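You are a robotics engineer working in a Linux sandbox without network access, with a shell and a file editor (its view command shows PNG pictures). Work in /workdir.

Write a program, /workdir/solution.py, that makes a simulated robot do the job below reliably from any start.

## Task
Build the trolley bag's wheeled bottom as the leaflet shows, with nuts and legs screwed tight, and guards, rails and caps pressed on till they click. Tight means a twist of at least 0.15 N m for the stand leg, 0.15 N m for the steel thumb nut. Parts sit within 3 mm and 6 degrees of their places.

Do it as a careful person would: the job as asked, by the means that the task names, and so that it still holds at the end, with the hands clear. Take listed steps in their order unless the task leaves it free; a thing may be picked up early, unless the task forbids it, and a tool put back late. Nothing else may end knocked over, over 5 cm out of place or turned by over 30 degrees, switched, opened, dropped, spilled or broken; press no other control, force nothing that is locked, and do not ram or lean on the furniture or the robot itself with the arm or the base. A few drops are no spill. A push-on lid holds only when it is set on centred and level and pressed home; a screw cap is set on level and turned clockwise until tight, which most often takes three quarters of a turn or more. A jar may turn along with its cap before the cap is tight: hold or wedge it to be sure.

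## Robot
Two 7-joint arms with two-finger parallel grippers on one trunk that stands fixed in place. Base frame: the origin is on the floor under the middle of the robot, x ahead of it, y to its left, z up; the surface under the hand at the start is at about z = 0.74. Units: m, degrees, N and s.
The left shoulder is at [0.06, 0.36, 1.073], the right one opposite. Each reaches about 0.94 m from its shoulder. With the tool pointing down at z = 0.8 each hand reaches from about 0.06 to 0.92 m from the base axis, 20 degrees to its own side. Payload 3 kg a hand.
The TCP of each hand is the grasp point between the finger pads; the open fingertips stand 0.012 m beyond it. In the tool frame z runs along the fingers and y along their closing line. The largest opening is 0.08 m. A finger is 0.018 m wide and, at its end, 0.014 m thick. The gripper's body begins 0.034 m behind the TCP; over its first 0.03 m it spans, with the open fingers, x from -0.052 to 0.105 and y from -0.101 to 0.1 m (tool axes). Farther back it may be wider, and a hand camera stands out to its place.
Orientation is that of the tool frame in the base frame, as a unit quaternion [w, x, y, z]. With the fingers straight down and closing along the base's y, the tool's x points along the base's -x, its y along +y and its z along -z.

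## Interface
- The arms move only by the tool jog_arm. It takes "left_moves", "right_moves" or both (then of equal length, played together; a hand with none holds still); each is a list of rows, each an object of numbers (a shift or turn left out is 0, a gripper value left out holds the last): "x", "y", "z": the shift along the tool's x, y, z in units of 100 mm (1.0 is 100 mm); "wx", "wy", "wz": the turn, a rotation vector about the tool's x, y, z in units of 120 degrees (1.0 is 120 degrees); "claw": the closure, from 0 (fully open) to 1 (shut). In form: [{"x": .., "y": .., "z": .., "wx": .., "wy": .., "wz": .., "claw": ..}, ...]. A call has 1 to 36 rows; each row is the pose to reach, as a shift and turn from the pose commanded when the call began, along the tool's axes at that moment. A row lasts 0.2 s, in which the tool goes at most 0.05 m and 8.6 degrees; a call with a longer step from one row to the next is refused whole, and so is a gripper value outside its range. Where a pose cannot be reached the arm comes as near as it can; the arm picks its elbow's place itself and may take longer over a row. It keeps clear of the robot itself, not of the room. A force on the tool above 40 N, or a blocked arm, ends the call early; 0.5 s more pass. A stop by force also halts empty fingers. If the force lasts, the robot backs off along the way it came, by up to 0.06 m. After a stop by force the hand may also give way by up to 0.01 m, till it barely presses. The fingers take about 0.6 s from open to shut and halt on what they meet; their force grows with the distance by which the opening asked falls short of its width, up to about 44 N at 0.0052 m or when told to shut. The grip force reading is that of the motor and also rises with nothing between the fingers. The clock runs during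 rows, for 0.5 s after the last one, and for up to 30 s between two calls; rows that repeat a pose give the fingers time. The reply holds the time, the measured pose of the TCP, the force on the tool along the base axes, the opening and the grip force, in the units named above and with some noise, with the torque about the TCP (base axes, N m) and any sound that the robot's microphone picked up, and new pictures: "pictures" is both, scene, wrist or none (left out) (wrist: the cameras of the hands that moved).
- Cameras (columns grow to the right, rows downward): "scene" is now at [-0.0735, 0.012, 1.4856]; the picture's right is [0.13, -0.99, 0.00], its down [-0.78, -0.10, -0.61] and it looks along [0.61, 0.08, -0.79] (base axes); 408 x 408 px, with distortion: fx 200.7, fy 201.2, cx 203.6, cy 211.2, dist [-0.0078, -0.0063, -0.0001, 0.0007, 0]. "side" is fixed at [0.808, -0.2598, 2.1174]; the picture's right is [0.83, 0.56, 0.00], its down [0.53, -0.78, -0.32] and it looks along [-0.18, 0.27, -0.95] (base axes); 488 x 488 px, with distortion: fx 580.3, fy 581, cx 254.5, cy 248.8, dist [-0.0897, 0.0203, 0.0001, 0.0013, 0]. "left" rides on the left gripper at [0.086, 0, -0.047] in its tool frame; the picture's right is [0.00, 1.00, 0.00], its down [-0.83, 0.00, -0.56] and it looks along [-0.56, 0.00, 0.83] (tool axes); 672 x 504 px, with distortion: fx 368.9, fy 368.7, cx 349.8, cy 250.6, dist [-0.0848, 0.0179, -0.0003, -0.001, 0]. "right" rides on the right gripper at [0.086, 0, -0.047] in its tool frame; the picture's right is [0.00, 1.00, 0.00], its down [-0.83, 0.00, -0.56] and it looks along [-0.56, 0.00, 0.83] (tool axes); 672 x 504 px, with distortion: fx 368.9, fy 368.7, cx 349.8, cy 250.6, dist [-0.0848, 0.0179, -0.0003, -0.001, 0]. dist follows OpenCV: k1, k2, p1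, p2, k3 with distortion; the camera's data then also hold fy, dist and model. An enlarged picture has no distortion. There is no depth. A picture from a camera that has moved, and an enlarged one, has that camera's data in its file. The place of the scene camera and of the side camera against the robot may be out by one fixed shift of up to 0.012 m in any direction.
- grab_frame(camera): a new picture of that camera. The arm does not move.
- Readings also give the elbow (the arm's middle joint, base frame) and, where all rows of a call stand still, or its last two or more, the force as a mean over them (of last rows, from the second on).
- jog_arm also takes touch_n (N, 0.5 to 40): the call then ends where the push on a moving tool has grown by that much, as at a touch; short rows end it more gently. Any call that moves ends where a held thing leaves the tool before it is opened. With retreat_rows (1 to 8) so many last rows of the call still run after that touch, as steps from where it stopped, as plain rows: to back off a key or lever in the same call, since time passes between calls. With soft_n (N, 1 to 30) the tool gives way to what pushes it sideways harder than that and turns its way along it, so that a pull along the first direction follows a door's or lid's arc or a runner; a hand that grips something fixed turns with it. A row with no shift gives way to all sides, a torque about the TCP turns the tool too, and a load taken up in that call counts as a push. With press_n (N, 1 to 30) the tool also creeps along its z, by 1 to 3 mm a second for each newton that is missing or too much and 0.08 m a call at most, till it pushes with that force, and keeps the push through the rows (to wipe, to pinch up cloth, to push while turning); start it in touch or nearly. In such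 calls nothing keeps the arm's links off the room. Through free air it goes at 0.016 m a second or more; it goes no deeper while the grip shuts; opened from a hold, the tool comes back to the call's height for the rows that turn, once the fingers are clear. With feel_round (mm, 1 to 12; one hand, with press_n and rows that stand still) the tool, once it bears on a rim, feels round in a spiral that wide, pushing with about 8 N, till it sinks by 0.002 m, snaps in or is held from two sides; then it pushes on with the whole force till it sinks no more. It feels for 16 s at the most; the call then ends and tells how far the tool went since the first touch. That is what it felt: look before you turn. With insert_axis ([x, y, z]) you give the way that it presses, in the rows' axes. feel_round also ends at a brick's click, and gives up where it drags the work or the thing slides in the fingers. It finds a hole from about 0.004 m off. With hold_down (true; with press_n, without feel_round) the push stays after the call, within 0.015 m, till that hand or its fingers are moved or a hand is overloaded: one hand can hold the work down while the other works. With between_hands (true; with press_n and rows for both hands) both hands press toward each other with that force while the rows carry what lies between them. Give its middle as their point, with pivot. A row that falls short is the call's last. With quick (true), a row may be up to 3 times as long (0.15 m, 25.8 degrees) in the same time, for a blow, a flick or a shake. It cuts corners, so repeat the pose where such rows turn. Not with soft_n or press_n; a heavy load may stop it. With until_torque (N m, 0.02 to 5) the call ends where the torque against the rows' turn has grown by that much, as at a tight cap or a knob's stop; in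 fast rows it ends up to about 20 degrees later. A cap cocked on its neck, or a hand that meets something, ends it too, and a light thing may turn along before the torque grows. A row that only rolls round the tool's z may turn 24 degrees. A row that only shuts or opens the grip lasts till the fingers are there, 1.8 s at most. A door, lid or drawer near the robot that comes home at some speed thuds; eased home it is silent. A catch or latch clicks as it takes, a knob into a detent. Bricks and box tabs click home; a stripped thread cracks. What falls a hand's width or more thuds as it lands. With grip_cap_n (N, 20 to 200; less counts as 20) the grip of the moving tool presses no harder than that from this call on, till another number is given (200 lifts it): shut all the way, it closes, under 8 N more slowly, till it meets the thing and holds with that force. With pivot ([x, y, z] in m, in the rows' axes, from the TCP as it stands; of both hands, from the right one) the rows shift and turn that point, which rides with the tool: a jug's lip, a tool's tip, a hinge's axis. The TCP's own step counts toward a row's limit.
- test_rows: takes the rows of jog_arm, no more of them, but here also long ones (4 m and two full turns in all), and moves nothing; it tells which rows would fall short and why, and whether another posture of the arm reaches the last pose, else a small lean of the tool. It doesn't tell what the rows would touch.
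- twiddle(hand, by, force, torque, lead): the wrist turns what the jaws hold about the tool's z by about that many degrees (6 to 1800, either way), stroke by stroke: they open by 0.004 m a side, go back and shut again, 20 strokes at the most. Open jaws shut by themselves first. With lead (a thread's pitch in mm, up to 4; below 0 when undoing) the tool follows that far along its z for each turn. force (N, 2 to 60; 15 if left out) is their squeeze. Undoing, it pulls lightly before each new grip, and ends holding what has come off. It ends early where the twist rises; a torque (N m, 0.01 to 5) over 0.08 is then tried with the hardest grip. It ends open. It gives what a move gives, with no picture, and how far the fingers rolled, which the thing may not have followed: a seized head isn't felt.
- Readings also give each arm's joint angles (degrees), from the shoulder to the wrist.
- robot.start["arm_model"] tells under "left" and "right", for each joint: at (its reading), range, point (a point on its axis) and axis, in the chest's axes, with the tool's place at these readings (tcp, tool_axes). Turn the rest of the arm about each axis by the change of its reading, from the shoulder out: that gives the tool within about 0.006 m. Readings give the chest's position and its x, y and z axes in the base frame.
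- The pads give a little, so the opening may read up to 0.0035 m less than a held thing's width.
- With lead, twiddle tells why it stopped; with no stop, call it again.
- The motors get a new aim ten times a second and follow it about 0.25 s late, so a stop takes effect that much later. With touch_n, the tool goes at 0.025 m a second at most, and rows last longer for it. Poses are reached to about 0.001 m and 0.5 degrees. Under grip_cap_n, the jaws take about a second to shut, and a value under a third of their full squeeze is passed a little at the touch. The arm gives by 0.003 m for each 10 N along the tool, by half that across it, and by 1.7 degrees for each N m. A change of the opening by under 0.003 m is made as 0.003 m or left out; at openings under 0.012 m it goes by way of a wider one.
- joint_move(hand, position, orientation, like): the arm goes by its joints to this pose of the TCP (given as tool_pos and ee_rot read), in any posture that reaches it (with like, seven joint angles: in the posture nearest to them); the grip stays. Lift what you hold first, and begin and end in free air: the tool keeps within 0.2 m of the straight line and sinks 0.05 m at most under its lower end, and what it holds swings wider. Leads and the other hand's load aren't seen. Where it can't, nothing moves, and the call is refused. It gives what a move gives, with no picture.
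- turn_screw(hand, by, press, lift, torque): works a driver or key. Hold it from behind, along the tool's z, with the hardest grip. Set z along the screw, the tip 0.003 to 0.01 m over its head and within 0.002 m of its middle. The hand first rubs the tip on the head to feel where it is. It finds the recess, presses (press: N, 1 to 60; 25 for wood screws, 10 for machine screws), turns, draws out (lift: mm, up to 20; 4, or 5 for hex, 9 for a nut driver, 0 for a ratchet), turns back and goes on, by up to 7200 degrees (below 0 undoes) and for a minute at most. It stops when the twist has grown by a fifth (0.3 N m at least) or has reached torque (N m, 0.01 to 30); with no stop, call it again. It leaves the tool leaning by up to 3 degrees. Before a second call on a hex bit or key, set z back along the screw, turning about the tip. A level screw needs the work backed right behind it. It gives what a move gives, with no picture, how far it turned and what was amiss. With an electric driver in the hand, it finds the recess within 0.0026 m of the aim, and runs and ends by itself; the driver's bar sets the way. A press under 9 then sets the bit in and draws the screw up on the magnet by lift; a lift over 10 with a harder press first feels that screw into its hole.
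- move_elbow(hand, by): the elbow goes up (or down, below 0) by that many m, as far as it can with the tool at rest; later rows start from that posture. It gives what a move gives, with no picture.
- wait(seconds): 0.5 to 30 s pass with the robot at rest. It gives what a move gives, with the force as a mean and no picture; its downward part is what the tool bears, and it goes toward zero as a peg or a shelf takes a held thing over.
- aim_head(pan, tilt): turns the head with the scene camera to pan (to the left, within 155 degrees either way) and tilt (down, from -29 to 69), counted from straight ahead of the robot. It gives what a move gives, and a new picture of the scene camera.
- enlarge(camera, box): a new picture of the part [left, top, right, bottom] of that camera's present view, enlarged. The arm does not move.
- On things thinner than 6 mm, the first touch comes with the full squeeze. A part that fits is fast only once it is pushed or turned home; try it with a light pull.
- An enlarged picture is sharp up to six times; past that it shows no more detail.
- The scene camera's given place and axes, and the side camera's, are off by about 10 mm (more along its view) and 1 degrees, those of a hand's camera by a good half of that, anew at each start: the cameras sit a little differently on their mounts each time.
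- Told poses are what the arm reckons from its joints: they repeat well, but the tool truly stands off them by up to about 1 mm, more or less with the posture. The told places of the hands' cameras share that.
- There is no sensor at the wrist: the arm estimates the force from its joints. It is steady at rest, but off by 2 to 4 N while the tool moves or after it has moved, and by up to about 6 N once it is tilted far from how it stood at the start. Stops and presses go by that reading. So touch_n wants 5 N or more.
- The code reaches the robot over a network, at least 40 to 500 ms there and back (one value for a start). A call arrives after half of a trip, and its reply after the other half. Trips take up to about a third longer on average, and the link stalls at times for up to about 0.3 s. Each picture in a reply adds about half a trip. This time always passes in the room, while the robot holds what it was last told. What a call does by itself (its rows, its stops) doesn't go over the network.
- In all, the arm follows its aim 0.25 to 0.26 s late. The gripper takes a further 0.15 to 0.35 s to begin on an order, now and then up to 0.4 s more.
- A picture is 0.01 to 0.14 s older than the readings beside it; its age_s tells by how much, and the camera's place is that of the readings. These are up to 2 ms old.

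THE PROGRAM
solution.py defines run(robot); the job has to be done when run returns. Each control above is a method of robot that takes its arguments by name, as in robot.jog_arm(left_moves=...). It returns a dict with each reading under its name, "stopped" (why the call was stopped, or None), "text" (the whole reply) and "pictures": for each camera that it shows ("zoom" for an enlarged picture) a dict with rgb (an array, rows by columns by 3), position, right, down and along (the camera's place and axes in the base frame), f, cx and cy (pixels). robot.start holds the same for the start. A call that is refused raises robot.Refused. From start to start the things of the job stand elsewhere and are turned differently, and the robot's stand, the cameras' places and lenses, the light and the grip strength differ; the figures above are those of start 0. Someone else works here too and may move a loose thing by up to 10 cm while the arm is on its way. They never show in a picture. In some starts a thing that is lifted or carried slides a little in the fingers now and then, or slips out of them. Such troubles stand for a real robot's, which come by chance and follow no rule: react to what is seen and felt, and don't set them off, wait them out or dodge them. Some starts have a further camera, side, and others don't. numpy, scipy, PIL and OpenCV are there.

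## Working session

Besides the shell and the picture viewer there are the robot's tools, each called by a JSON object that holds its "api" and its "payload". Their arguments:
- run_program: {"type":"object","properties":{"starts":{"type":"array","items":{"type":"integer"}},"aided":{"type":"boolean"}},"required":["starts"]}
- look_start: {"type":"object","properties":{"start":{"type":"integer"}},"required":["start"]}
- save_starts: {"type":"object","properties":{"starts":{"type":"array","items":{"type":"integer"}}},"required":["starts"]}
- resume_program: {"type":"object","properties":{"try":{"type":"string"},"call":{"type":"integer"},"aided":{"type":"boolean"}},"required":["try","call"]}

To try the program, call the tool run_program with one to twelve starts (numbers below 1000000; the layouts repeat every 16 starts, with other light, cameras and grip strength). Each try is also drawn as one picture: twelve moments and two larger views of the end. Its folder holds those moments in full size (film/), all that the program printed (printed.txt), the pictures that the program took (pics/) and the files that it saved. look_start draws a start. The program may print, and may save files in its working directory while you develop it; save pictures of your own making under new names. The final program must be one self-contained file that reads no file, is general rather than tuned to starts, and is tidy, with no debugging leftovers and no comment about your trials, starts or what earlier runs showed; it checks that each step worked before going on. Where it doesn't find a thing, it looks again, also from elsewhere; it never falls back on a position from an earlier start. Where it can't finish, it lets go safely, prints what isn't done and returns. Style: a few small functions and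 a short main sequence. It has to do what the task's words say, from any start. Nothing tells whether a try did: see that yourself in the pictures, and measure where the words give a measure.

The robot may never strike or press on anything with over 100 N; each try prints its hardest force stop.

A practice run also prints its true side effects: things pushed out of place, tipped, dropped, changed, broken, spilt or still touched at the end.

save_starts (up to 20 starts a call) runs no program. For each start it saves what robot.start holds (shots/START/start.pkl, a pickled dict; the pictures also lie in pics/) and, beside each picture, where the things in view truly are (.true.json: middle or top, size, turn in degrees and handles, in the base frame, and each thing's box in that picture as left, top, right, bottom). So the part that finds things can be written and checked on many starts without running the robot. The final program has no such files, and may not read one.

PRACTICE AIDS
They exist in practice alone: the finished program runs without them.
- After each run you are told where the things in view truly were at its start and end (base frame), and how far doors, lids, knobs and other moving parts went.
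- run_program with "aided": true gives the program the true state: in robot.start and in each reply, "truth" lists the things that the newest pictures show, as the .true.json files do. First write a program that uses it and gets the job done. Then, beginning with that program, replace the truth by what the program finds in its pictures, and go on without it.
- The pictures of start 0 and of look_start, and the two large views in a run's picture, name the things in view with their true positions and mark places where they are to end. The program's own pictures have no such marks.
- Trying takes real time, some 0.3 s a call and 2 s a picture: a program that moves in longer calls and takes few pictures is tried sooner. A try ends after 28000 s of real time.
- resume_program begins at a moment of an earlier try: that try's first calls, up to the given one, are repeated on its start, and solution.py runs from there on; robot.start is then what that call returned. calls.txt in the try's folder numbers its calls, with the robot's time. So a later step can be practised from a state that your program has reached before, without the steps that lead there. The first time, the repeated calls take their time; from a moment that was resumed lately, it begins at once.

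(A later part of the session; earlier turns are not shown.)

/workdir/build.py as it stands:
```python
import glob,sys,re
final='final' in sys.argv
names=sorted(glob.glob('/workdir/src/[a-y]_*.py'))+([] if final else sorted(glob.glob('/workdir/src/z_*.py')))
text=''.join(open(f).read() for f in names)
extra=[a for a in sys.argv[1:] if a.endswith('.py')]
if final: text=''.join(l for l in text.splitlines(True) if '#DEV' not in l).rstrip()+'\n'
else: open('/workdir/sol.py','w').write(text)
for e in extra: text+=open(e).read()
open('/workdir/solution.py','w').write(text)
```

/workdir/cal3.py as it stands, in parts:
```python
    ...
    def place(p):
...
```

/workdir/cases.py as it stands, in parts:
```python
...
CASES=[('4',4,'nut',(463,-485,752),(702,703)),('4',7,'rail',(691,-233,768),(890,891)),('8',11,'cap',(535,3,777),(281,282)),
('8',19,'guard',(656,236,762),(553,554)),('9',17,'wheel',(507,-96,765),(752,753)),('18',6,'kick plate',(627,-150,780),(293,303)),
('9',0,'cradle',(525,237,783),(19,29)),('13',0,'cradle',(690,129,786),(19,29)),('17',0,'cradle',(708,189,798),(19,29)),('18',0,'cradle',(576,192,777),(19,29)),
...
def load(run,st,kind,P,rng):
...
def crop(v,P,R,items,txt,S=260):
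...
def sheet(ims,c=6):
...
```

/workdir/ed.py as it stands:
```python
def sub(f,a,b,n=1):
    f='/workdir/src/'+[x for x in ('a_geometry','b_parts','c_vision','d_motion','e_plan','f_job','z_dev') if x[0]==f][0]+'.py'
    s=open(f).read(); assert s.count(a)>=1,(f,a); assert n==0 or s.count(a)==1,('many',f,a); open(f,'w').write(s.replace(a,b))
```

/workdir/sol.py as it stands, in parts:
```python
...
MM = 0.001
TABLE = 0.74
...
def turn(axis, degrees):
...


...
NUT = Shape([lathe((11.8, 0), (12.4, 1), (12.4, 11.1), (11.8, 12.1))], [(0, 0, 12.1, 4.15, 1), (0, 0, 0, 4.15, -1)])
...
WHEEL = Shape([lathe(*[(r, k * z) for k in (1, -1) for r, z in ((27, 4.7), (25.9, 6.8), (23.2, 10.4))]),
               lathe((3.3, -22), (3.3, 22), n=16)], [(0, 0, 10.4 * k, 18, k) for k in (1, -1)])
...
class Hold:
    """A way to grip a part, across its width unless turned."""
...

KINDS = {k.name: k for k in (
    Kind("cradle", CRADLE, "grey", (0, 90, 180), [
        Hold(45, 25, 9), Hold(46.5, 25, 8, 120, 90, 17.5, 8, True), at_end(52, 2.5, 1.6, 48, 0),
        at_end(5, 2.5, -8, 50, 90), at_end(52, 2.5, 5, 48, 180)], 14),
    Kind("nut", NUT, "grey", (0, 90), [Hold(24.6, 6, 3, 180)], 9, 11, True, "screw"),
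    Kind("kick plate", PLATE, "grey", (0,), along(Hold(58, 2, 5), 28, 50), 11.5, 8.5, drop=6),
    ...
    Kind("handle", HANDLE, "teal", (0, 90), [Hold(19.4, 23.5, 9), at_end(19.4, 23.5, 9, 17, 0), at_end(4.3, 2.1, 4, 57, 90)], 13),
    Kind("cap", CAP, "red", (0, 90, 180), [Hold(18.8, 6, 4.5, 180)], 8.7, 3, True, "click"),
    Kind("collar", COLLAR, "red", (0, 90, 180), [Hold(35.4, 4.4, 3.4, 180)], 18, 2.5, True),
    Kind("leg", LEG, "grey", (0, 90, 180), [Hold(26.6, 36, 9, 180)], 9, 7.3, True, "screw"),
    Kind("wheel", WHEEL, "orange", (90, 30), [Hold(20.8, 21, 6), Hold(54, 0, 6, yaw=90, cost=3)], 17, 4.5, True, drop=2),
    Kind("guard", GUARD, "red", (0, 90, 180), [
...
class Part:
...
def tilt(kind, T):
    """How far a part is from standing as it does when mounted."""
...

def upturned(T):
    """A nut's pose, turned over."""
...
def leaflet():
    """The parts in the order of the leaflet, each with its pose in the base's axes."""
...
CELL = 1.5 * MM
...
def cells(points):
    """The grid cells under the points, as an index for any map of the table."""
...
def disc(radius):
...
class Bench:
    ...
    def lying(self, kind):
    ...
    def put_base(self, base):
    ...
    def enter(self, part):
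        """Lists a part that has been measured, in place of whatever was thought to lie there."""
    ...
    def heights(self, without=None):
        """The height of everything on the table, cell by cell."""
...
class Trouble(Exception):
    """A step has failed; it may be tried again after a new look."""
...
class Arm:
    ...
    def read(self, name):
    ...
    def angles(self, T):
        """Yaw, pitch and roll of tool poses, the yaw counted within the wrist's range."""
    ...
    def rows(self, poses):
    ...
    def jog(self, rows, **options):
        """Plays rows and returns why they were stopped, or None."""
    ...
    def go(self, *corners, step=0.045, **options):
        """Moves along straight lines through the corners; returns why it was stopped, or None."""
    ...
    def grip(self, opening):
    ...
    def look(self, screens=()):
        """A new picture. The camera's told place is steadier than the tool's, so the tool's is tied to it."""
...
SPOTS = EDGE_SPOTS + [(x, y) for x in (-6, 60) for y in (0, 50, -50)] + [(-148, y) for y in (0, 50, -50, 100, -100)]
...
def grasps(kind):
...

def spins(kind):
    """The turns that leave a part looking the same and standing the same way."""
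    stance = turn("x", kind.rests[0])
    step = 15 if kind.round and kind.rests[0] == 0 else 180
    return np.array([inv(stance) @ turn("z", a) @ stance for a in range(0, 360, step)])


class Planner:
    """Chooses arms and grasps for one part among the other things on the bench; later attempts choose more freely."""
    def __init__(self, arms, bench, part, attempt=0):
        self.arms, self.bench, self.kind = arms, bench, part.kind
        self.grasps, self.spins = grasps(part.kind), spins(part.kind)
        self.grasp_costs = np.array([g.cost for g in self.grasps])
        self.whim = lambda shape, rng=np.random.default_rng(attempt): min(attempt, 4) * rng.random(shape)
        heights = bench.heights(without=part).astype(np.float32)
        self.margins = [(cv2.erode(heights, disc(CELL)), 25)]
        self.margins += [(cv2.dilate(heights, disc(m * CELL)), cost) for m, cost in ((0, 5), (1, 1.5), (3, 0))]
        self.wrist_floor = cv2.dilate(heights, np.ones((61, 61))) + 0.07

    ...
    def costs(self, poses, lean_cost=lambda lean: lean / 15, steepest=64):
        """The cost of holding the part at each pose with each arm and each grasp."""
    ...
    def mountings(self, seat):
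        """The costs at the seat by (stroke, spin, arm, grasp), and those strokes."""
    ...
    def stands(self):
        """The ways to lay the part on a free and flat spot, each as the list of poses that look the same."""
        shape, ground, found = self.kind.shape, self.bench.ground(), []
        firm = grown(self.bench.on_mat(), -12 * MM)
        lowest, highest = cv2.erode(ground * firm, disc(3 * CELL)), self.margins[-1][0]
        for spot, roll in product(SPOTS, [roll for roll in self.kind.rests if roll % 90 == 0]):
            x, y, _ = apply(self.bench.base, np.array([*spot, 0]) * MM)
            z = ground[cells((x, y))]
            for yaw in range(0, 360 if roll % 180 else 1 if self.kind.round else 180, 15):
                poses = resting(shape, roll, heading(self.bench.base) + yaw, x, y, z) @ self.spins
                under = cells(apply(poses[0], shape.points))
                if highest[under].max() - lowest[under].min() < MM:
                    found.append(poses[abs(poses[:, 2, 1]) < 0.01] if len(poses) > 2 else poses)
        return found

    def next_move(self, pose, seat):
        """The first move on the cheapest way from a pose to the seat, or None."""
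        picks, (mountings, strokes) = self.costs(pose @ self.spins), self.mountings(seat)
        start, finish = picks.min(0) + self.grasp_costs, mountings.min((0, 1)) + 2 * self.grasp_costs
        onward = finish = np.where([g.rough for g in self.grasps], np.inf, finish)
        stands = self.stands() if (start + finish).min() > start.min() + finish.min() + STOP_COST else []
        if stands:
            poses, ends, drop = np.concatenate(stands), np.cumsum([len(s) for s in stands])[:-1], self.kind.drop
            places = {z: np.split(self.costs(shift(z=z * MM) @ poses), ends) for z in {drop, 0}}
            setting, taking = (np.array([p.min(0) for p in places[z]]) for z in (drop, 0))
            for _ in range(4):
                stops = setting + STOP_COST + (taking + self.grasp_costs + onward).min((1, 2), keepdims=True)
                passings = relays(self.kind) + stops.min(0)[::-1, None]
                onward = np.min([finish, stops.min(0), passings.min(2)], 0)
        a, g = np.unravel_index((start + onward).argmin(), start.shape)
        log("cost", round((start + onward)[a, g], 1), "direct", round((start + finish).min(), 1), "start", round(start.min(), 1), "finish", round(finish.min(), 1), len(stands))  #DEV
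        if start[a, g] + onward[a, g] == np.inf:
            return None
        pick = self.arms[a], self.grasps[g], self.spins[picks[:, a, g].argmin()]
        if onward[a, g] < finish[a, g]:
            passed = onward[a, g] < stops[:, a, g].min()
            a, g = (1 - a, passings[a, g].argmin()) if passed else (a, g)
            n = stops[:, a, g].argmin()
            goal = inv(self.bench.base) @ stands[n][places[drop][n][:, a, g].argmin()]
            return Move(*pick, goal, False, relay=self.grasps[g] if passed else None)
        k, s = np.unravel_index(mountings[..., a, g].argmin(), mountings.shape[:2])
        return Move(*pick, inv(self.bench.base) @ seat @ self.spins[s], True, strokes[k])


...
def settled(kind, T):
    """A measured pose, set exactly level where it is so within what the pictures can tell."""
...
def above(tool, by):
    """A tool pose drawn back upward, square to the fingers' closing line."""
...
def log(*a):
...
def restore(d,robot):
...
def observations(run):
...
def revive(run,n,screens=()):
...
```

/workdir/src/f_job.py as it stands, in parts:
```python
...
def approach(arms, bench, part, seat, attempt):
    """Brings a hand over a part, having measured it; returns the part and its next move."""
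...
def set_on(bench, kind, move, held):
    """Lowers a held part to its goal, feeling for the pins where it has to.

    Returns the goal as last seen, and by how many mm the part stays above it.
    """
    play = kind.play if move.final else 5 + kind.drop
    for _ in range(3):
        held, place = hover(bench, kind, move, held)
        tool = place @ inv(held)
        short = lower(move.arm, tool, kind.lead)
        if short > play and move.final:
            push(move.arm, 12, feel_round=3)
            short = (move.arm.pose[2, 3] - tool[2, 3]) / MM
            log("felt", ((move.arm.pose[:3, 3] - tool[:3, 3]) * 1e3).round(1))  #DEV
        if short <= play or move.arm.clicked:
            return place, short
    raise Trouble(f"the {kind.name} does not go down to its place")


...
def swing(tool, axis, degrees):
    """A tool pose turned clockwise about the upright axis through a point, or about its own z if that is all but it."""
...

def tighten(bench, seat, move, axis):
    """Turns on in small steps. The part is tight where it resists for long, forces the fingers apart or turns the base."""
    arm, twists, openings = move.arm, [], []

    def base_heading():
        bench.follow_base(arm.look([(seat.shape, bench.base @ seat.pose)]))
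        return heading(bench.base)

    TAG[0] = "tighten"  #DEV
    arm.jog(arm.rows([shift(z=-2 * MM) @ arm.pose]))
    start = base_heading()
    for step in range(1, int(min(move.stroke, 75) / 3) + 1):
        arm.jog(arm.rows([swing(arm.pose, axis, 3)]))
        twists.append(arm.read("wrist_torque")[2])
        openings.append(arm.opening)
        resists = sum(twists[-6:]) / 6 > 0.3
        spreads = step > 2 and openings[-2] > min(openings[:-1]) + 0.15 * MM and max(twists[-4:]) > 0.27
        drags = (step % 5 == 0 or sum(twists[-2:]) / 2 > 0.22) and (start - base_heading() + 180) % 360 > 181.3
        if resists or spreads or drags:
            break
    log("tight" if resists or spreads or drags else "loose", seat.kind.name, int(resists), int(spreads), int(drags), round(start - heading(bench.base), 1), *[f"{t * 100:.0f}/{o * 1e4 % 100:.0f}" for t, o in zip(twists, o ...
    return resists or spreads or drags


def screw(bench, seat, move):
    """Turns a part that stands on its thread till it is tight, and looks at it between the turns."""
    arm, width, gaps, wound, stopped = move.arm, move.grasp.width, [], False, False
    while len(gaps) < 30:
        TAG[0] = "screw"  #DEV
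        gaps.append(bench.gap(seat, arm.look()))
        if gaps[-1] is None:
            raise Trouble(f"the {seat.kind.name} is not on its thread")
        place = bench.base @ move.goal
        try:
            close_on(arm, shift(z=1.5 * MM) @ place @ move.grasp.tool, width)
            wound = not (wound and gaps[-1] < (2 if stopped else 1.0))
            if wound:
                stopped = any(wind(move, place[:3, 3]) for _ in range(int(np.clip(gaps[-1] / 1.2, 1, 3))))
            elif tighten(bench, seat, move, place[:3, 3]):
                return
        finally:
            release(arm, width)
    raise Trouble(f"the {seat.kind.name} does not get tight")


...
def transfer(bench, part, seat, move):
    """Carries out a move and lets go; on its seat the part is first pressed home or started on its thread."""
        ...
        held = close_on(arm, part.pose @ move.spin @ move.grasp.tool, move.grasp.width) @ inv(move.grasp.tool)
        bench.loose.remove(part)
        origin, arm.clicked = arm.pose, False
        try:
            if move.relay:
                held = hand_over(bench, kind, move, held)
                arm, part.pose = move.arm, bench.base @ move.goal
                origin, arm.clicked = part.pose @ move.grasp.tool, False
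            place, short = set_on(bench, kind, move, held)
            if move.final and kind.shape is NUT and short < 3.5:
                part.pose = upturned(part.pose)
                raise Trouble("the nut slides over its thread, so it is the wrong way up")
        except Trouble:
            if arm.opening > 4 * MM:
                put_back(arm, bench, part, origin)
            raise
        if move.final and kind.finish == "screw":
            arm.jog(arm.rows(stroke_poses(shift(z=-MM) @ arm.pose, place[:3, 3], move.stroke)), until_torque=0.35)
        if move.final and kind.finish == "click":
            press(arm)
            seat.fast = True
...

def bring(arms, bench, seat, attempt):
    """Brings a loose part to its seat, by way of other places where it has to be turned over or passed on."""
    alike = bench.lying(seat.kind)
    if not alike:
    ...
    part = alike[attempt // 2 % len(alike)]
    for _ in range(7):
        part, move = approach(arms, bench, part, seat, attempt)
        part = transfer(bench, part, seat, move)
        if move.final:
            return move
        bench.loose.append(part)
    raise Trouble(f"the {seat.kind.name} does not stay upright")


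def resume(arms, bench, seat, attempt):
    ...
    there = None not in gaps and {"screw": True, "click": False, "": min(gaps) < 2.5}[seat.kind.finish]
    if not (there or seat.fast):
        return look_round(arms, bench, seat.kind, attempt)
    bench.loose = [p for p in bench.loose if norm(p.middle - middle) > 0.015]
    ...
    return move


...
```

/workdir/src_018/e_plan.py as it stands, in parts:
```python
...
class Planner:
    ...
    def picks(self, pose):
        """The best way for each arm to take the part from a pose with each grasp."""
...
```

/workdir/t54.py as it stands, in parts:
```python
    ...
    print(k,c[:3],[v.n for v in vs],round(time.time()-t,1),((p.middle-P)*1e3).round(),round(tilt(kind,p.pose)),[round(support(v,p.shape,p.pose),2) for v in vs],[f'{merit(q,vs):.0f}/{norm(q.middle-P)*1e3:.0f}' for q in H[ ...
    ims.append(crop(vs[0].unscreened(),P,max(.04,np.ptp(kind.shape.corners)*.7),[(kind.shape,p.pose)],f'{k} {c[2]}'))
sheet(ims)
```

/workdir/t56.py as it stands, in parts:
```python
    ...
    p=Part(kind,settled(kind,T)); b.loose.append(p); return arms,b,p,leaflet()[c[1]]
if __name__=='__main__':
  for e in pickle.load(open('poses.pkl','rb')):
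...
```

```bash
cd /workdir; cp -r src src_033; cat > edit1.py <<'E'
from ed import sub
sub('f','''    """Lowers a held part to its goal, feeling for the pins where it has to.

    Returns the goal as last seen, and by how many mm the part stays above it.
    """
''','''    """Lowers a held part to its goal, feeling for the pins where it has to; returns the goal as last seen."""
''')
sub('f','''            return place, short
''','''            return place
''')
sub('f','''            place, short = set_on(bench, kind, move, held)
            if move.final and kind.shape is NUT and short < 3.5:
                part.pose = upturned(part.pose)
                raise Trouble("the nut slides over its thread, so it is the wrong way up")
''','''            place = set_on(bench, kind, move, held)
''')
sub('f','''def bring(arms, bench, seat, attempt):''','''def wrong_way_up(arm, bench, seat):
    """Whether a nut that has just been set on has slid down over its thread."""
    TAG[0] = "set nut"  #DEV
    gap = bench.gap(seat, arm.look()) if seat.shape is NUT else None
    return gap is not None and gap < 3.5


def bring(arms, bench, seat, attempt):''')
sub('f','''    for _ in range(7):
        part, move = approach(arms, bench, part, seat, attempt)
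        part = transfer(bench, part, seat, move)
        if move.final:
            return move
''','''    for _ in range(9):
        part, move = approach(arms, bench, part, seat, attempt)
        part = transfer(bench, part, seat, move)
        if move.final and wrong_way_up(move.arm, bench, seat):
            part.pose = upturned(part.pose)
        elif move.final:
            return move
''')
sub('f','''    if not (there or seat.fast):
        return look_round''','''    inverted = any(norm(p.middle - middle) < 0.015 and tilt(p.kind, p.pose) > 170 for p in bench.lying(KINDS["nut"]))
    if inverted or not (there or seat.fast):
        return look_round''')
sub('f','''def tighten(bench, seat, move, axis):
    """Turns on in small steps. The part is tight where it resists for long, forces the fingers apart or turns the base."""
    arm, twists, openings = move.arm, [], []
''','''def small_turns(arm, axis, stroke):
    """Turns the hand in small steps, and yields the twist that it reads after each."""
    for _ in range(int(min(stroke, 75) / 3)):
        arm.jog(arm.rows([swing(arm.pose, axis, 3)]))
        yield arm.read("wrist_torque")[2]


def tighten(bench, seat, move, axis, idle):
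    """Turns on for a stroke. The part is tight where it resists for long, forces the fingers apart or turns the base."""
    arm, twists, openings = move.arm, [], []
''')
sub('f','''    for step in range(1, int(min(move.stroke, 75) / 3) + 1):
        arm.jog(arm.rows([swing(arm.pose, axis, 3)]))
        twists.append(arm.read("wrist_torque")[2])
        openings.append(arm.opening)
        resists = sum(twists[-6:]) / 6 > 0.3
        spreads = step > 2 and openings[-2] > min(openings[:-1]) + 0.15 * MM and max(twists[-4:]) > 0.27
        drags = (step % 5 == 0 or sum(twists[-2:]) / 2 > 0.22) and (start - base_heading() + 180) % 360 > 181.3
''','''    for step, reading in enumerate(small_turns(arm, axis, move.stroke), 1):
        twists.append(reading - idle)
        openings.append(arm.opening / MM)
        resists = sum(twists[-6:]) / 6 > 0.26
        spreads = step > 2 and openings[-2] - min(openings[:-1]) > (0.15 if max(twists[-4:]) > 0.25 else 0.45)
        drags = (step % 5 == 0 or sum(twists[-2:]) / 2 > 0.17) and (start - base_heading() + 180) % 360 > 181.3
''')
sub('f','''{o * 1e4 % 100:.0f}" for t, o in zip(twists, openings)])  #DEV''','''{o * 10 % 100:.0f}" for t, o in zip(twists, openings)])  #DEV''')
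sub('f','''    arm, width, gaps, wound, stopped = move.arm, move.grasp.width, [], False, False
''','''    arm, width, gaps, wound, stopped = move.arm, move.grasp.width, [], False, False
    start = arm.pose
    idle = np.mean(list(small_turns(arm, (bench.base @ move.goal)[:3, 3], move.stroke)))  # as read with an empty hand
    log("idle", round(idle, 2))  #DEV
    arm.go(start)
''')
sub('f','''tighten(bench, seat, move, place[:3, 3]):''','''tighten(bench, seat, move, place[:3, 3], idle):''')
E
python3 edit1.py; grep -n "def screw" -A26 src/f_job.py
```

```text
383:def screw(bench, seat, move):
384-    """Turns a part that stands on its thread till it is tight, and looks at it between the turns."""
385-    arm, width, gaps, wound, stopped = move.arm, move.grasp.width, [], False, False
386-    start = arm.pose
387-    idle = np.mean(list(small_turns(arm, (bench.base @ move.goal)[:3, 3], move.stroke)))  # as read with an empty hand
388-    log("idle", round(idle, 2))  #DEV
389-    arm.go(start)
390-    while len(gaps) < 30:
391-        TAG[0] = "screw"  #DEV
392-        gaps.append(bench.gap(seat, arm.look()))
393-        if gaps[-1] is None:
394-            raise Trouble(f"the {seat.kind.name} is not on its thread")
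395-        place = bench.base @ move.goal
396-        try:
397-            close_on(arm, shift(z=1.5 * MM) @ place @ move.grasp.tool, width)
398-            wound = not (wound and gaps[-1] < (2 if stopped else 1.0))
399-            if wound:
400-                stopped = any(wind(move, place[:3, 3]) for _ in range(int(np.clip(gaps[-1] / 1.2, 1, 3))))
401-            elif tighten(bench, seat, move, place[:3, 3], idle):
402-                return
403-        finally:
404-            release(arm, width)
405-    raise Trouble(f"the {seat.kind.name} does not get tight")
406-
407-
408-def press(arm):
409-    """Presses a held part down, harder and harder, till it clicks."""
```

```bash
cd /workdir; cat > edit1.py <<'E'
from ed import sub
sub('f','''    start = arm.pose
    idle = np.mean(list(small_turns(arm, (bench.base @ move.goal)[:3, 3], move.stroke)))  # as read with an empty hand
    log("idle", round(idle, 2))  #DEV
    arm.go(start)
''','''    idle = idle_twist(move, bench.base @ move.goal)
    log("idle", round(idle, 2))  #DEV
''')
sub('f','''def tighten(bench''','''def idle_twist(move, place):
    """The twist that the arm reads while the empty hand makes a stroke above a part."""
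    move.arm.grip((move.grasp.width + 7) * MM)
    move.arm.go(above(place @ move.grasp.tool, 0.04))
    return np.mean(list(small_turns(move.arm, place[:3, 3], move.stroke)))


def tighten(bench''')
E
python3 edit1.py; python3 build.py
cat > c33.py <<'E'
# cases of run 033: last measured pose of the kind in that state
from cases import *
import re
C33=[('101',11,'cap',827),('101',17,'wheel',1042),('102',6,'kick plate',213),('102',15,'leg',527),('102',17,'wheel',609),('102',19,'guard',703),('103',8,'rail',345),
('105',19,'guard',951),('107',5,'nut',165),('107',8,'rail',274),('110',4,'nut',198),('110',17,'wheel',713),('112',8,'rail',384),('112',15,'leg',554),('112',17,'wheel',665)]
def setup(c):
    run=f'033_start{c[0]}'; arms,b=restore(pickle.load(open(f'runs/{run}/state_{c[1]}.pkl','rb')),R); O=observations(run)
    bases={vs[0][0]:pose for what,name,pose,vs in O if what=='base'}; b.put_base(bases[max(n for n in bases if n<=c[3])])
    what,name,pose,vs=[o for o in O if o[0]=='measure' and o[3][-1][0]==c[3]][-1]
    kind=KINDS[name]; p=Part(kind,settled(kind,pose))
    nxt=pickle.load(open(f'runs/{run}/state_{c[1]+1}.pkl','rb')) if c[1]<19 else None
    if nxt: b.loose=[Part(KINDS[n],T,t) for n,T,t in nxt['loose']]
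    b.loose=[q for q in b.loose if not(q.kind is kind and (norm(q.middle-p.middle)<0.03 or c[1]==19))]; b.enter(p)
    return arms,b,p,leaflet()[c[1]],[revive(run,n,s) for n,s in vs]
if __name__=='__main__':
    import sys
    ims=[]
    for k,c in enumerate(C33):
        if sys.argv[1:] and str(k) not in sys.argv[1:]: continue
        arms,b,p,seat,vs=setup(c)
        ims.append(crop(vs[0],p.middle,0.09,[(p.shape,p.pose)],f'{k} {c[2]}',300))
        h=b.heights(); i,j=cells(p.middle); w=h[i-70:i+70,j-70:j+70][::-1,::-1]
        ims.append(cv2.resize(cv2.applyColorMap(np.uint8(((w-TABLE)/0.08).clip(0,1)*255),cv2.COLORMAP_TURBO),(300,300),interpolation=cv2.INTER_NEAREST))
    sheet(ims,6)
E
python3 c33.py
```

```text
(no output)
```

View /workdir/v/a.png

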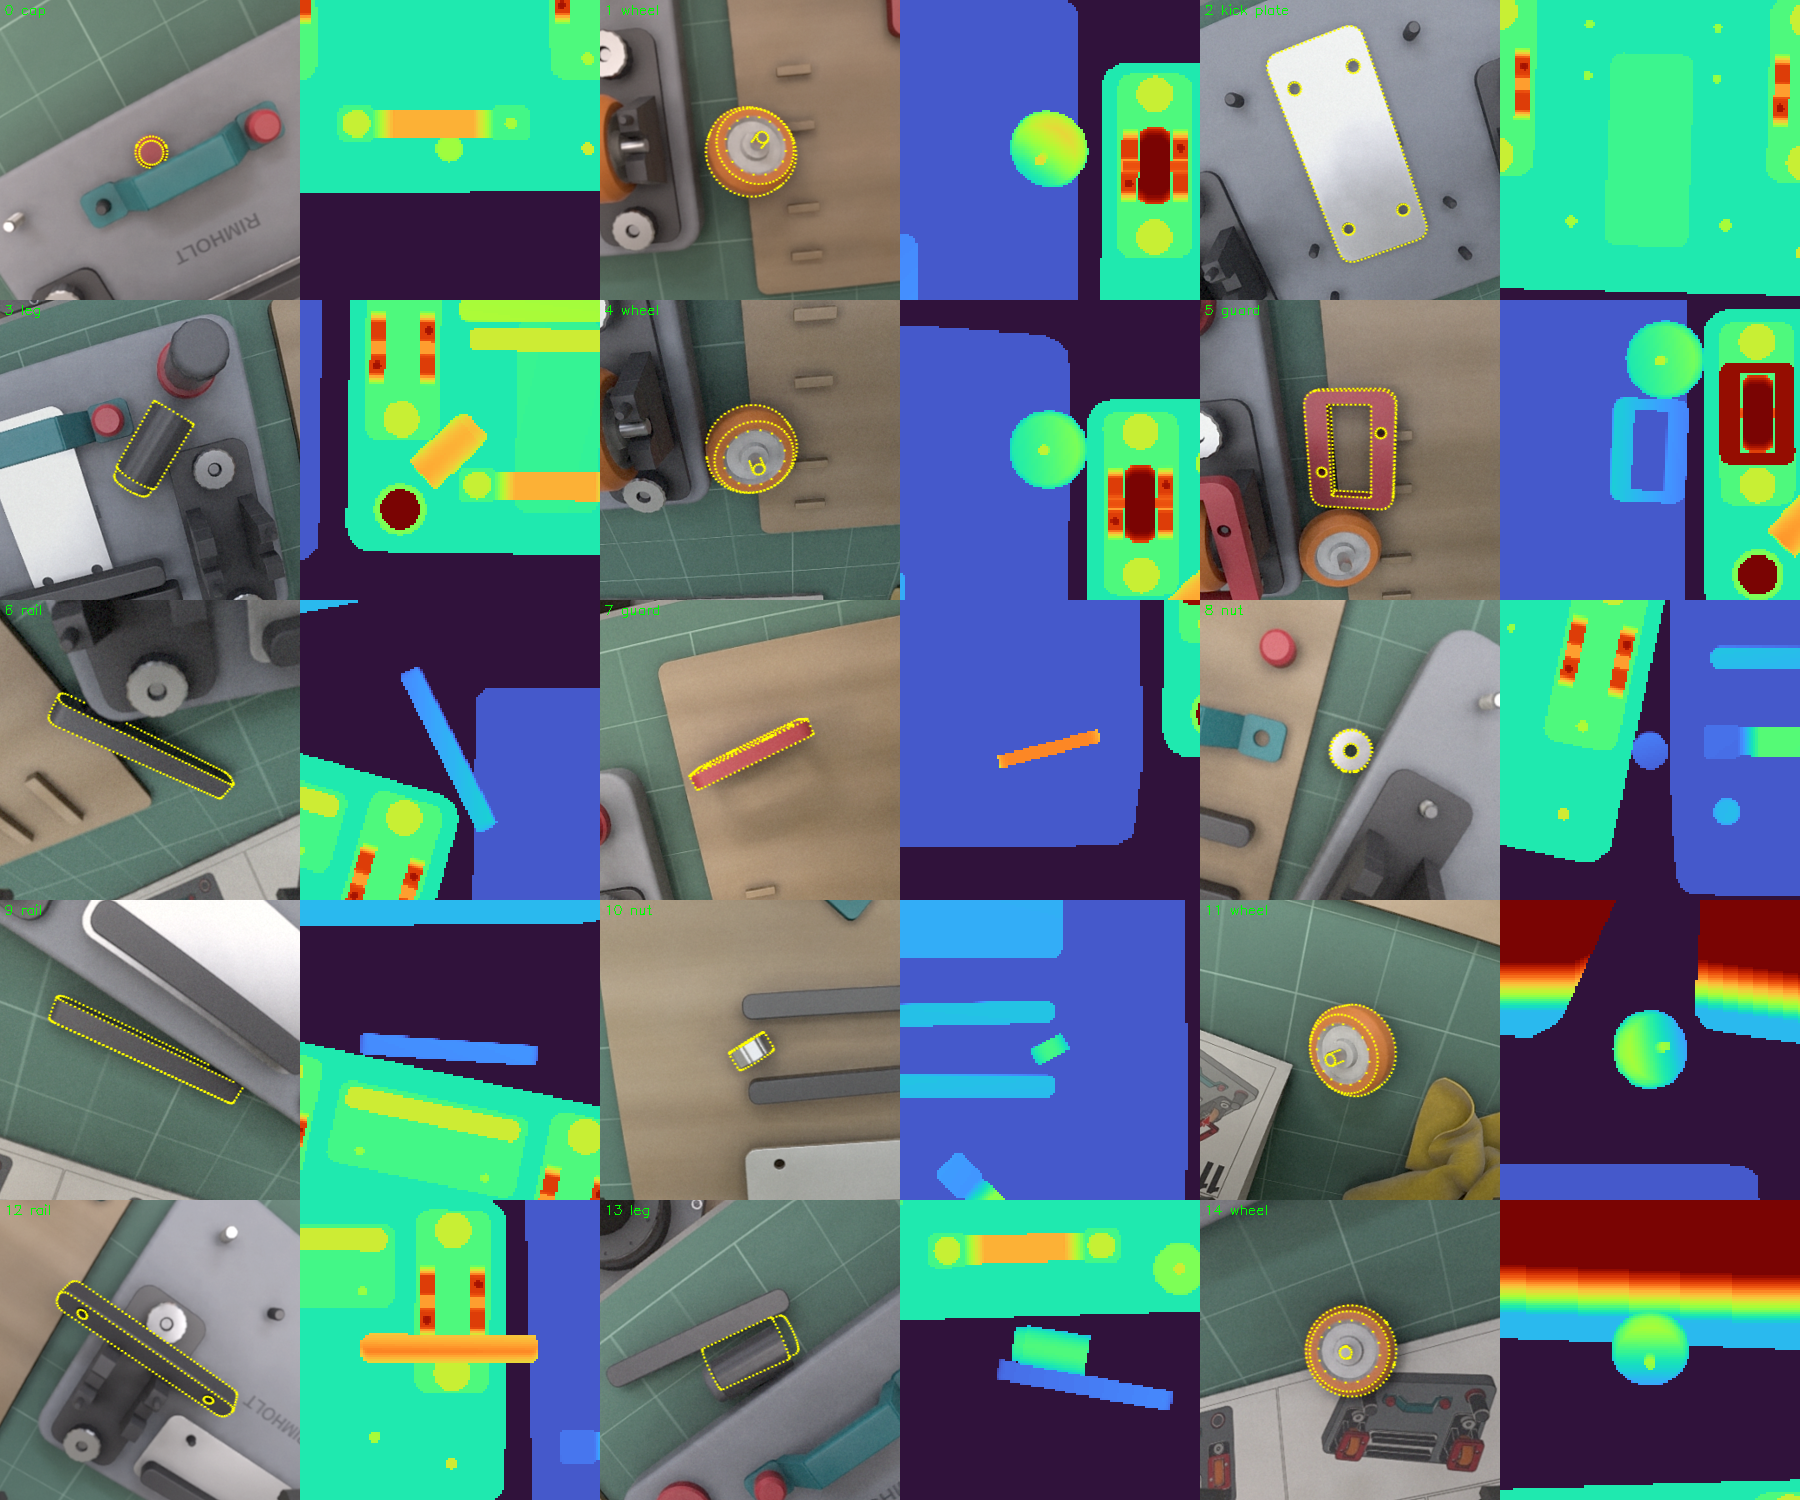

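```bash
cd /workdir; cat > edit1.py <<'E'
from ed import sub
sub('e','''def spins(kind):
    """The turns that leave a part looking the same and standing the same way."""
    stance = turn("x", kind.rests[0])
    step = 15 if kind.round and kind.rests[0] == 0 else 180
    return np.array([inv(stance) @ turn("z", a) @ stance for a in range(0, 360, step)])
''','''def spins(kind, standing=False):
    """The turns that leave a part looking the same; if asked, only those that also leave its top on top."""
    flips, top = (0, 180) if kind.shape is WHEEL else (0,), turn("x", kind.rests[0])[2, :3]
    turns = [turn("z", a) @ turn("y", flip) for a in range(0, 360, 15 if kind.round else 180) for flip in flips]
    return np.array([T for T in turns if not standing or top @ T[:3, :3] @ top > 0.99])
''')
sub('e','grasps(part.kind), spins(part.kind)','grasps(part.kind), spins(part.kind, standing=True)')
sub('e','[(cv2.erode(heights, disc(CELL)), 25)]','[(cv2.erode(heights, disc(CELL)) - 1.5 * MM, 25)]')
sub('e','product(SPOTS, [roll for roll in self.kind.rests if roll % 90 == 0])','product(SPOTS, self.kind.rests + (180,) * (shape is NUT))')
sub('e','''found.append(poses[abs(poses[:, 2, 1]) < 0.01] if len(poses) > 2 else poses)''','''found.append(poses[abs(poses[:, 2, 1]) < 0.01] if len(poses) > 2 else poses)''')
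sub('e','self.costs(pose @ self.spins), self.mountings(seat)','self.costs(pose @ spins(self.kind)), self.mountings(seat)')
sub('e','self.grasps[g], self.spins[picks[:, a, g].argmin()]','self.grasps[g], spins(self.kind)[picks[:, a, g].argmin()]')
sub('b','''KINDS = {k.name''','''def lengthwise(length):
    """A hold by both ends, for a round part that lies on its side."""
    return Hold(length, length / 2, 4, 0, 90, 0, 8, True, 90)


KINDS = {k.name''')
sub('b','[Hold(24.6, 6, 3, 180)]','[Hold(24.6, 6, 3, 180), Hold(24.6, 6, 3, 0, 0, 4, 8, True), lengthwise(12.1)]')
sub('b','[Hold(18.8, 6, 4.5, 180)]','[Hold(18.8, 6, 4.5, 180), Hold(18.8, 6, 4.5, 0, 0, 4, 8), lengthwise(12.5)]')
sub('b','[Hold(26.6, 36, 9, 180)]','[Hold(26.6, 36, 9, 180), lengthwise(52)]')
sub('b','Hold(54, 0, 6, yaw=90, cost=3)','Hold(54, 0, 6, 130, 90, cost=3)')
E
python3 edit1.py; python3 build.py
cat > t62.py <<'E'
from c33 import *
import sys,time
L=[]; sol.log=lambda *a:L.append(a)
for k,c in enumerate(C33):
    if sys.argv[1:] and str(k) not in sys.argv[1:]: continue
    arms,b,p,seat,vs=setup(c); t=time.time(); L.clear()
    m=Planner(arms,b,p).next_move(p.pose,b.base@seat.pose)
    print(k,c[:3],'tilt',round(tilt(p.kind,p.pose)),*L[-1][1:9],*((m.arm.side[0],m.final,m.grasp.width,m.arm.angles(p.pose@m.spin@m.grasp.tool).round(),round(tilt(p.kind,m.goal)),m.arm.angles(b.base@m.goal@m.grasp.tool).round(),(m.goal[:3,3]*1e3).round(),m.relay and m.relay.width) if m else ()),round(time.time()-t),flush=True)
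E
python3 t62.py
```

```text
0 ('101', 11, 'cap') tilt 0 23.7 direct 29.7 start 13.3 finish 0.4 626 l False 18.8 [ 5. -0.  0.] 0 [-45.  -0.   0.] [-100. -225.  -20.] None 4
1 ('101', 17, 'wheel') tilt 59 22.2 direct 29.2 start 5.0 finish 0.3 518 l False 54 [-17.  22. -16.] 0 [-90. -40.   0.] [-100. -310.    7.] None 6
2 ('102', 6, 'kick plate') tilt 0 33.0 direct 33.0 start 27.6 finish 0.6 0 l True 58 [-2. -0.  0.] 0 [-92.  -0.   0.] [62.  0.  0.] None 1
3 ('102', 15, 'leg') tilt 92 inf direct inf start inf finish 1.9 0 0
4 ('102', 17, 'wheel') tilt 80 32.3 direct inf start 4.3 finish 1.9 384 l False 54 [-82. -10.  -0.] 60 [-45. -30.  -0.] [-100.  225.    1.] None 4
5 ('102', 19, 'guard') tilt 11 inf direct inf start inf finish 1.8 0 1
6 ('103', 8, 'rail') tilt 98 inf direct inf start inf finish 2.2 0 1
7 ('105', 19, 'guard') tilt 90 21.6 direct 21.6 start 5.2 finish 0.3 322 r True 72 [194.  50.  -0.] 0 [ 90. -40.   0.] [  37. -108.   42.] None 6
8 ('107', 5, 'nut') tilt 172 61.7 direct inf start 9.4 finish 5.5 414 l False 24.6 [-101.    4.    7.] 180 [-42.  -0.  -0.] [-86.   0.  12.] None 4
9 ('107', 8, 'rail') tilt 92 inf direct inf start inf finish 1.9 0 1
10 ('110', 4, 'nut') tilt 90 35.6 direct inf start 2.5 finish 4.9 476 r False 24.6 [27. -0. 15.] 90 [159.  -0.  -0.] [ -36. -128.   12.] None 4
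11 ('110', 17, 'wheel') tilt 59 22.2 direct inf start 7.0 finish 0.2 516 l False 54 [-41.  -6.  22.] 0 [-120.   60.   -0.] [-100.  225.    7.] None 6
12 ('112', 8, 'rail') tilt 145 101.3 direct inf start 10.9 finish 1.9 56 r False 14.7 [90. -0. 35.] 90 [-90.   0. -90.] [ -93. -310.  -12.] 13.9 3
13 ('112', 15, 'leg') tilt 90 36.6 direct inf start 8.2 finish 1.9 183 r False 52 [-10.  -0.  -0.] 90 [32. -0.  0.] [ -87. -333.   -6.] None 2
14 ('112', 17, 'wheel') tilt 60 39.9 direct inf start 12.6 finish 0.3 316 r False 54 [146.  26. -16.] 60 [32. 30.  0.] [-100. -225.    1.] None 4
```

```bash
cd /workdir; cat runs/033_*/log.txt | grep TROUBLE | sort | uniq -c | sort -rn; awk '/^STATE 19/,0' runs/033_start105/log.txt | grep -B7 -E "get to the place" | cut -c1-260 | sed -n '1,8p;19,27p'
```

```text
     99 TROUBLE injected drop
     27 TROUBLE there is no way to bring the wheel to its place
     17 TROUBLE the nut does not get tight
     13 TROUBLE there is no way to bring the rail to its place
     12 TROUBLE there is no way to bring the leg to its place
      9 TROUBLE the nut is not where it was seen
      6 TROUBLE there is no way to bring the kick plate to its place
      6 TROUBLE there is no way to bring the guard to its place
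      6 TROUBLE there is no way to bring the cap to its place
      6 TROUBLE the rail is not where it was seen
      6 TROUBLE the fingers do not get down to the part
      6 TROUBLE no wheel is to be seen
      5 TROUBLE the right arm does not get to the place
      4 TROUBLE the right arm was stopped on its way
      4 TROUBLE the nut slides over its thread, so it is the wrong way up
      4 TROUBLE the left arm was stopped on its way
      3 TROUBLE there is no way to bring the nut to its place
      3 TROUBLE the part does not click home
      3 TROUBLE the cradle is not where it was seen
      3 TROUBLE the cradle has slipped in the fingers
      2 TROUBLE the wheel has slipped in the fingers
      2 TROUBLE the rail has slipped in the fingers
      2 TROUBLE the leg is not where it was seen
      2 TROUBLE the left arm does not get to the place
      2 TROUBLE the kick plate is not where it was seen
      2 TROUBLE the cap is not where it was seen
      1 TROUBLE the rail does not sit in its place
      1 TROUBLE the rail cannot be made out
      1 TROUBLE the nut has slipped in the fingers
      1 TROUBLE the leg has slipped in the fingers
      1 TROUBLE the fingers have missed the part
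      1 TROUBLE the base has moved
      1 TROUBLE no rail is to be seen
   . 6726.4 l 21  [500.9 253.4 861.5] [-80.4 -19.6   2.4] [0.2, 1.5, -0.2] 0.08 0.0711 J -17 7 31 149 44 20 -108 E 1.38
   . 6727.4 l 2  [501.6 253.  796.1] [-79.7 -19.6   1.8] [0.0, 2.4, 0.3] 0.01 0.0711 J -22 22 35 147 42 8 -111 E 1.34
   . 6728.2 l 1  [501.8 253.  789.2] [-80.4 -19.6   2.4] [-0.5, 1.3, 0.4] 0.3 0.0711 J -22 24 35 147 43 6 -112 E 1.34
   . 6732.3 l 19 {'touch_n': 7} [501.7 252.8 765.7] [-80.4 -19.6   2.4] [0.1, 1.5, 0.9] 0.04 0.0711 J -22 29 35 145 42 3 -114 E 1.32 stopped in row 18 (left hand): the force on the tool changed by as much as was asked; the commanded pose now lies on the row's 
lowered [ 0.1 -0.2 -0.3]
   . 6733.8 l 1  [501.7 252.8 765.6] [-80.4 -19.6   2.4] [0.0, 1.5, 0.6] 0.04 0.079 J -22 29 35 145 42 3 -114 E 1.32
   . 6734.6 l 1  [499.7 252.2 800.7] [-80.4 -19.6   2.4] [0.3, 1.0, -0.7] 0.11 0.079 J -23 21 36 148 42 8 -111 E 1.34
TROUBLE the left arm does not get to the place
   . 7079.9 r 21  [365.2 -60.2 925.7] [106.6  29.8   0.2] [-1.2, -2.3, -1.8] 0.45 0.0798 J -49 -12 102 139 -14 57 -45 E 1.38
   . 7082.8 r 16  [371.1 201.1 891.8] [171.3  44.8  -0.4] [-1.3, -1.2, -1.3] 0.4 0.0798 J -64 -42 128 114 -23 32 -77 E 1.27 right hand out of reach, approached as far as the arm can: row 11 (row 11: the arm would meet the other arm; short by 0.016 m and 4.0 de
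   . 7084.3 r 21  [371.2 200.9 892. ] [171.2  44.8  -0.5] [-1.1, -1.2, -1.3] 0.39 0.0798 J -64 -42 128 114 -23 32 -77 E 1.27 right hand out of reach, approached as far as the arm can: row 1 (row 1: the arm would meet the other arm; short by 0.038 m and 0.0 deg
   . 7089.1 r 21  [ 362.2 -331.6  979.7] [37.2 13.2 -0.2] [-1.3, -0.8, -1.6] 0.2 0.0798 J -26 -37 37 161 15 62 -43 E 1.36
   . 7091.5 r 9  [ 361.6 -560.1 1000.7] [-20.    0.1  -0. ] [-0.6, -0.4, -1.2] 0.2 0.0798 J -56 -30 23 158 14 52 -25 E 1.38
   . 7096.5 r 21  [365.4 -58.3 927.9] [106.6  29.6   0. ] [-0.4, -2.6, -2.1] 0.46 0.0798 J -21 11 75 136 -37 67 -28 E 1.38
   . 7099.4 r 16  [371.1 206.5 890.1] [173.1  45.2  -0.4] [-0.3, -2.5, -0.5] 0.35 0.0798 J 26 43 53 108 -89 74 -51 E 1.27 right hand out of reach, approached as far as the arm can: row 11 (row 11: the arm would meet the other arm; short by 0.01 m and 2.0 degre
TROUBLE the right arm does not get to the place
--
```

```bash
cd /workdir; for f in runs/033_*/log.txt; do grep -B1 "stopped on its way" $f | grep "^   \." | cut -c1-330 | sed "s/^/${f:14:3}/"; done
```

```text
101   . 5824.7 r 1  [ 693.3 -136.6  828.8] [89.7  0.1  0.1] [-0.8, -0.8, -1.4] 0.09 0.065 J 11 40 10 98 -9 43 -65 E 1.26
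102   . 238.0 l 1  [852.9 360.3 825.1] [84.3 -0.2 -0.2] [0.4, -0.3, -1.0] 0.16 0.0533 J 8 68 -17 49 17 65 79 E 1.12
103   . 592.8 r 1  [631.8  97.5 881.1] [58.8 -0.2 -0.1] [0.9, 0.3, 0.7] -0.24 0.0522 J 7 56 46 78 -42 63 0 E 1.2
103   . 2082.6 l 1  [479.7 124.6 819.3] [-36.4  -0.1   0. ] [2.3, 1.4, -1.8] 0.14 0.032 J -10 22 35 140 -30 25 14 E 1.34
105   . 601.6 r 1  [ 390.1 -368.   820.1] [-53.9  -0.1  -0.1] [0.8, -0.6, -0.2] 0.07 0.0319 J 3 1 -4 168 0 11 52 E 1.39
111   . 442.8 l 1  [496.3 -66.2 899.3] [-15.6   0.    0.3] [-1.6, -2.0, -0.1] -0.16 0.032 J 40 23 4 114 -3 43 30 E 1.33
111   . 5730.9 r 1  [568.3 -96.9 882.1] [90.2  0.2  0. ] [-3.2, 0.1, 0.5] -0.09 0.026 J 5 22 23 122 -14 39 -53 E 1.34
112   . 216.1 l 1  [664.9 437.2 899.1] [-91.1  -0.1  -0.1] [-0.4, -0.8, -0.8] -0.15 0.0538 J -28 24 21 114 -12 44 -90 E 1.33
```

```bash
cd /workdir; for f in runs/033_*/log.txt; do grep -B8 "stopped on its way" $f | grep -E "^   \..*(stopped|blocked|force)" | cut -c1-420 | sed "s/^/${f:14:3}/"; done; for f in runs/02[24]_*/log.txt; do grep -c "stopped on its way" $f; done | xargs;  awk '/^STATE 19/,0' runs/033_start105/log.txt | grep -B22 -m1 -E "get to the place" | cut -c1-400 | head -14
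```

```text
101   . 5820.9 r 1  [ 693.7 -136.2  784.7] [89.7  0.1  0.2] [0.0, -0.8, 0.3] 0.16 0.0266 J 12 45 9 96 -10 39 -64 E 1.24 stopped in row 1 (right hand): the held thing left the tool; the commanded pose is now the measured one
101   . 5822.1 r 11  [ 693.4 -136.2  794.3] [89.7  0.1  0.2] [0.0, 0.1, -0.5] 0.02 0.0 J 12 44 9 97 -10 40 -64 E 1.24 stopped in row 1 (right hand): the held thing left the tool; the commanded pose is now the measured one
102   . 226.8 l 17  [706.3 122.9 833.8] [-15.1   0.    0. ] [-2.2, 1.7, -1.0] 0.07 0.0349 J 20 41 0 94 0 45 5 E 1.25 stopped in row 17 (left hand): the held thing left the tool; the commanded pose is now the measured one
102   . 235.1 l 19 {'touch_n': 7} [852.9 361.4 790.8] [84.4 -0.1 -0.1] [-1.2, 0.4, 1.1] 0.16 0.0 J 7 72 -16 46 17 64 79 E 1.1 stopped in row 11 (left hand): the force on the tool changed by as much as was asked; the commanded pose now lies on the row's line, as far along as the tool got
103   . 590.4 r 12  [632.   97.7 845.7] [58.8 -0.2 -0.3] [1.2, -0.1, 1.6] -0.25 0.0 J 7 59 45 78 -44 61 1 E 1.19 stopped in row 4 (right hand): the held thing left the tool; the commanded pose is now the measured one
103   . 2080.4 l 10  [479.9 124.7 784.6] [-36.4  -0.1   0. ] [0.8, 1.0, -0.2] -0.02 0.0 J -6 27 29 138 -36 22 19 E 1.32 stopped in row 1 (left hand): the held thing left the tool; the commanded pose is now the measured one
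105   . 599.7 r 16  [ 389.8 -368.   785.2] [-53.9   0.    0. ] [0.2, -0.5, -0.3] -0.02 0.0 J 1 10 -1 167 3 3 50 E 1.37 stopped in row 1 (right hand): the held thing left the tool; the commanded pose is now the measured one
111   . 440.0 l 12  [496.3 -65.1 865.6] [-15.6   0.    0.3] [-1.0, -1.0, -0.6] 0.01 0.0 J 40 27 4 114 -3 39 31 E 1.32 stopped in row 4 (left hand): the held thing left the tool; the commanded pose is now the measured one
111   . 5728.7 r 10  [568.5 -96.3 846.3] [90.2  0.2  0. ] [-1.1, 0.0, 0.9] 0.15 0.0 J 6 26 21 122 -16 35 -52 E 1.32 stopped in row 6 (right hand): the held thing left the tool; the commanded pose is now the measured one
112   . 213.9 l 10  [665.  437.2 865.1] [-91.1  -0.1  -0.1] [0.6, 0.2, 0.7] 0.07 0.0 J -27 28 20 114 -14 40 -89 E 1.31 stopped in row 3 (left hand): the held thing left the tool; the commanded pose is now the measured one
1 0 0 0 2 0 0 1 0 0 0 0 0 0 0 0 0 0 0 1 0 1 0 0
   picture 918 over guard
measure guard [501.1 254.1 754.6] 169.1 0.82 [0.82, 0.89, 0.83]
   . 6694.0 l 1  [499.6 253.4 789. ] [-80.2 -19.    2. ] [-0.6, 1.0, 0.3] 0.14 0.0802 J -21 23 34 147 42 7 -111 E 1.34
   . 6695.8 l 6 {'touch_n': 9} [501.6 253.  765.9] [-80.1 -19.5   1.9] [0.1, -0.2, 0.1] 0.4 0.0802 J -22 28 34 145 42 3 -114 E 1.32
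   . 6697.4 l 1  [501.6 253.  766. ] [-80.2 -19.5   2.1] [0.4, 0.2, 0.1] 0.3 0.0711 J -22 28 35 145 42 3 -114 E 1.32
taken -0.9 [ 0.5 -0.7  0.2 -0.1  0.2  0.1]
   . 6698.2 l 1  [500.5 253.  785.2] [-80.1 -19.5   2. ] [0.2, 1.6, -0.9] 0.05 0.0711 J -22 24 35 147 42 6 -112 E 1.33
   . 6703.2 l 21  [ 396.7 -133.3  895.8] [-158.    43.     0.9] [-1.3, 0.8, 0.8] -0.04 0.0711 J 32 30 38 115 -72 66 -46 E 1.32
   . 6704.8 l 8  [ 381.3 -195.9  895. ] [-171.4   52.3   -0.3] [-1.1, 1.3, 0.3] -0.25 0.0711 J 40 35 35 109 -84 70 -47 E 1.29 left hand out of reach, approached as far as the arm can: row 5 (row 5: the arm would meet the other arm; short by 0.025 m and 6.0 degrees)
   . 6705.6 l 21  [ 381.3 -195.8  896.2] [-171.3   52.3   -0.2] [-0.9, 1.0, 0.3] -0.25 0.0711 J 40 35 35 109 -84 70 -47 E 1.29 left hand out of reach, approached as far as the arm can: row 1 (row 1: the arm would meet the other arm; short by 0.034 m and 0.0 degrees)
   . 6710.3 l 21  [367.3 317.  976.8] [-42.   16.5  -0.3] [-1.4, -1.1, 0.6] 0.22 0.0711 J -2 -27 14 158 -2 62 -31 E 1.39
   . 6712.9 l 10  [ 360.2  559.3 1001.2] [20.   0.1  0.2] [-1.0, 0.2, -0.3] 0.11 0.0711 J -29 -28 -5 158 -3 50 -11 E 1.39
   . 6717.9 l 21  [365.8  73.7 936.4] [-101.2   36.3    0.2] [-2.4, 1.4, 1.9] 0.08 0.0711 J 16 5 38 135 -30 71 -29 E 1.38
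   . 6720.5 l 15  [ 366.9 -143.4  907.7] [-156.3   52.4   -0.2] [-1.2, 0.1, 1.1] -0.07 0.0711 J 37 32 39 113 -74 80 -40 E 1.31 left hand out of reach, approached as far as the arm can: row 10 (row 10: the arm would meet the other arm; short by 0.024 m and 6.0 degrees)
```

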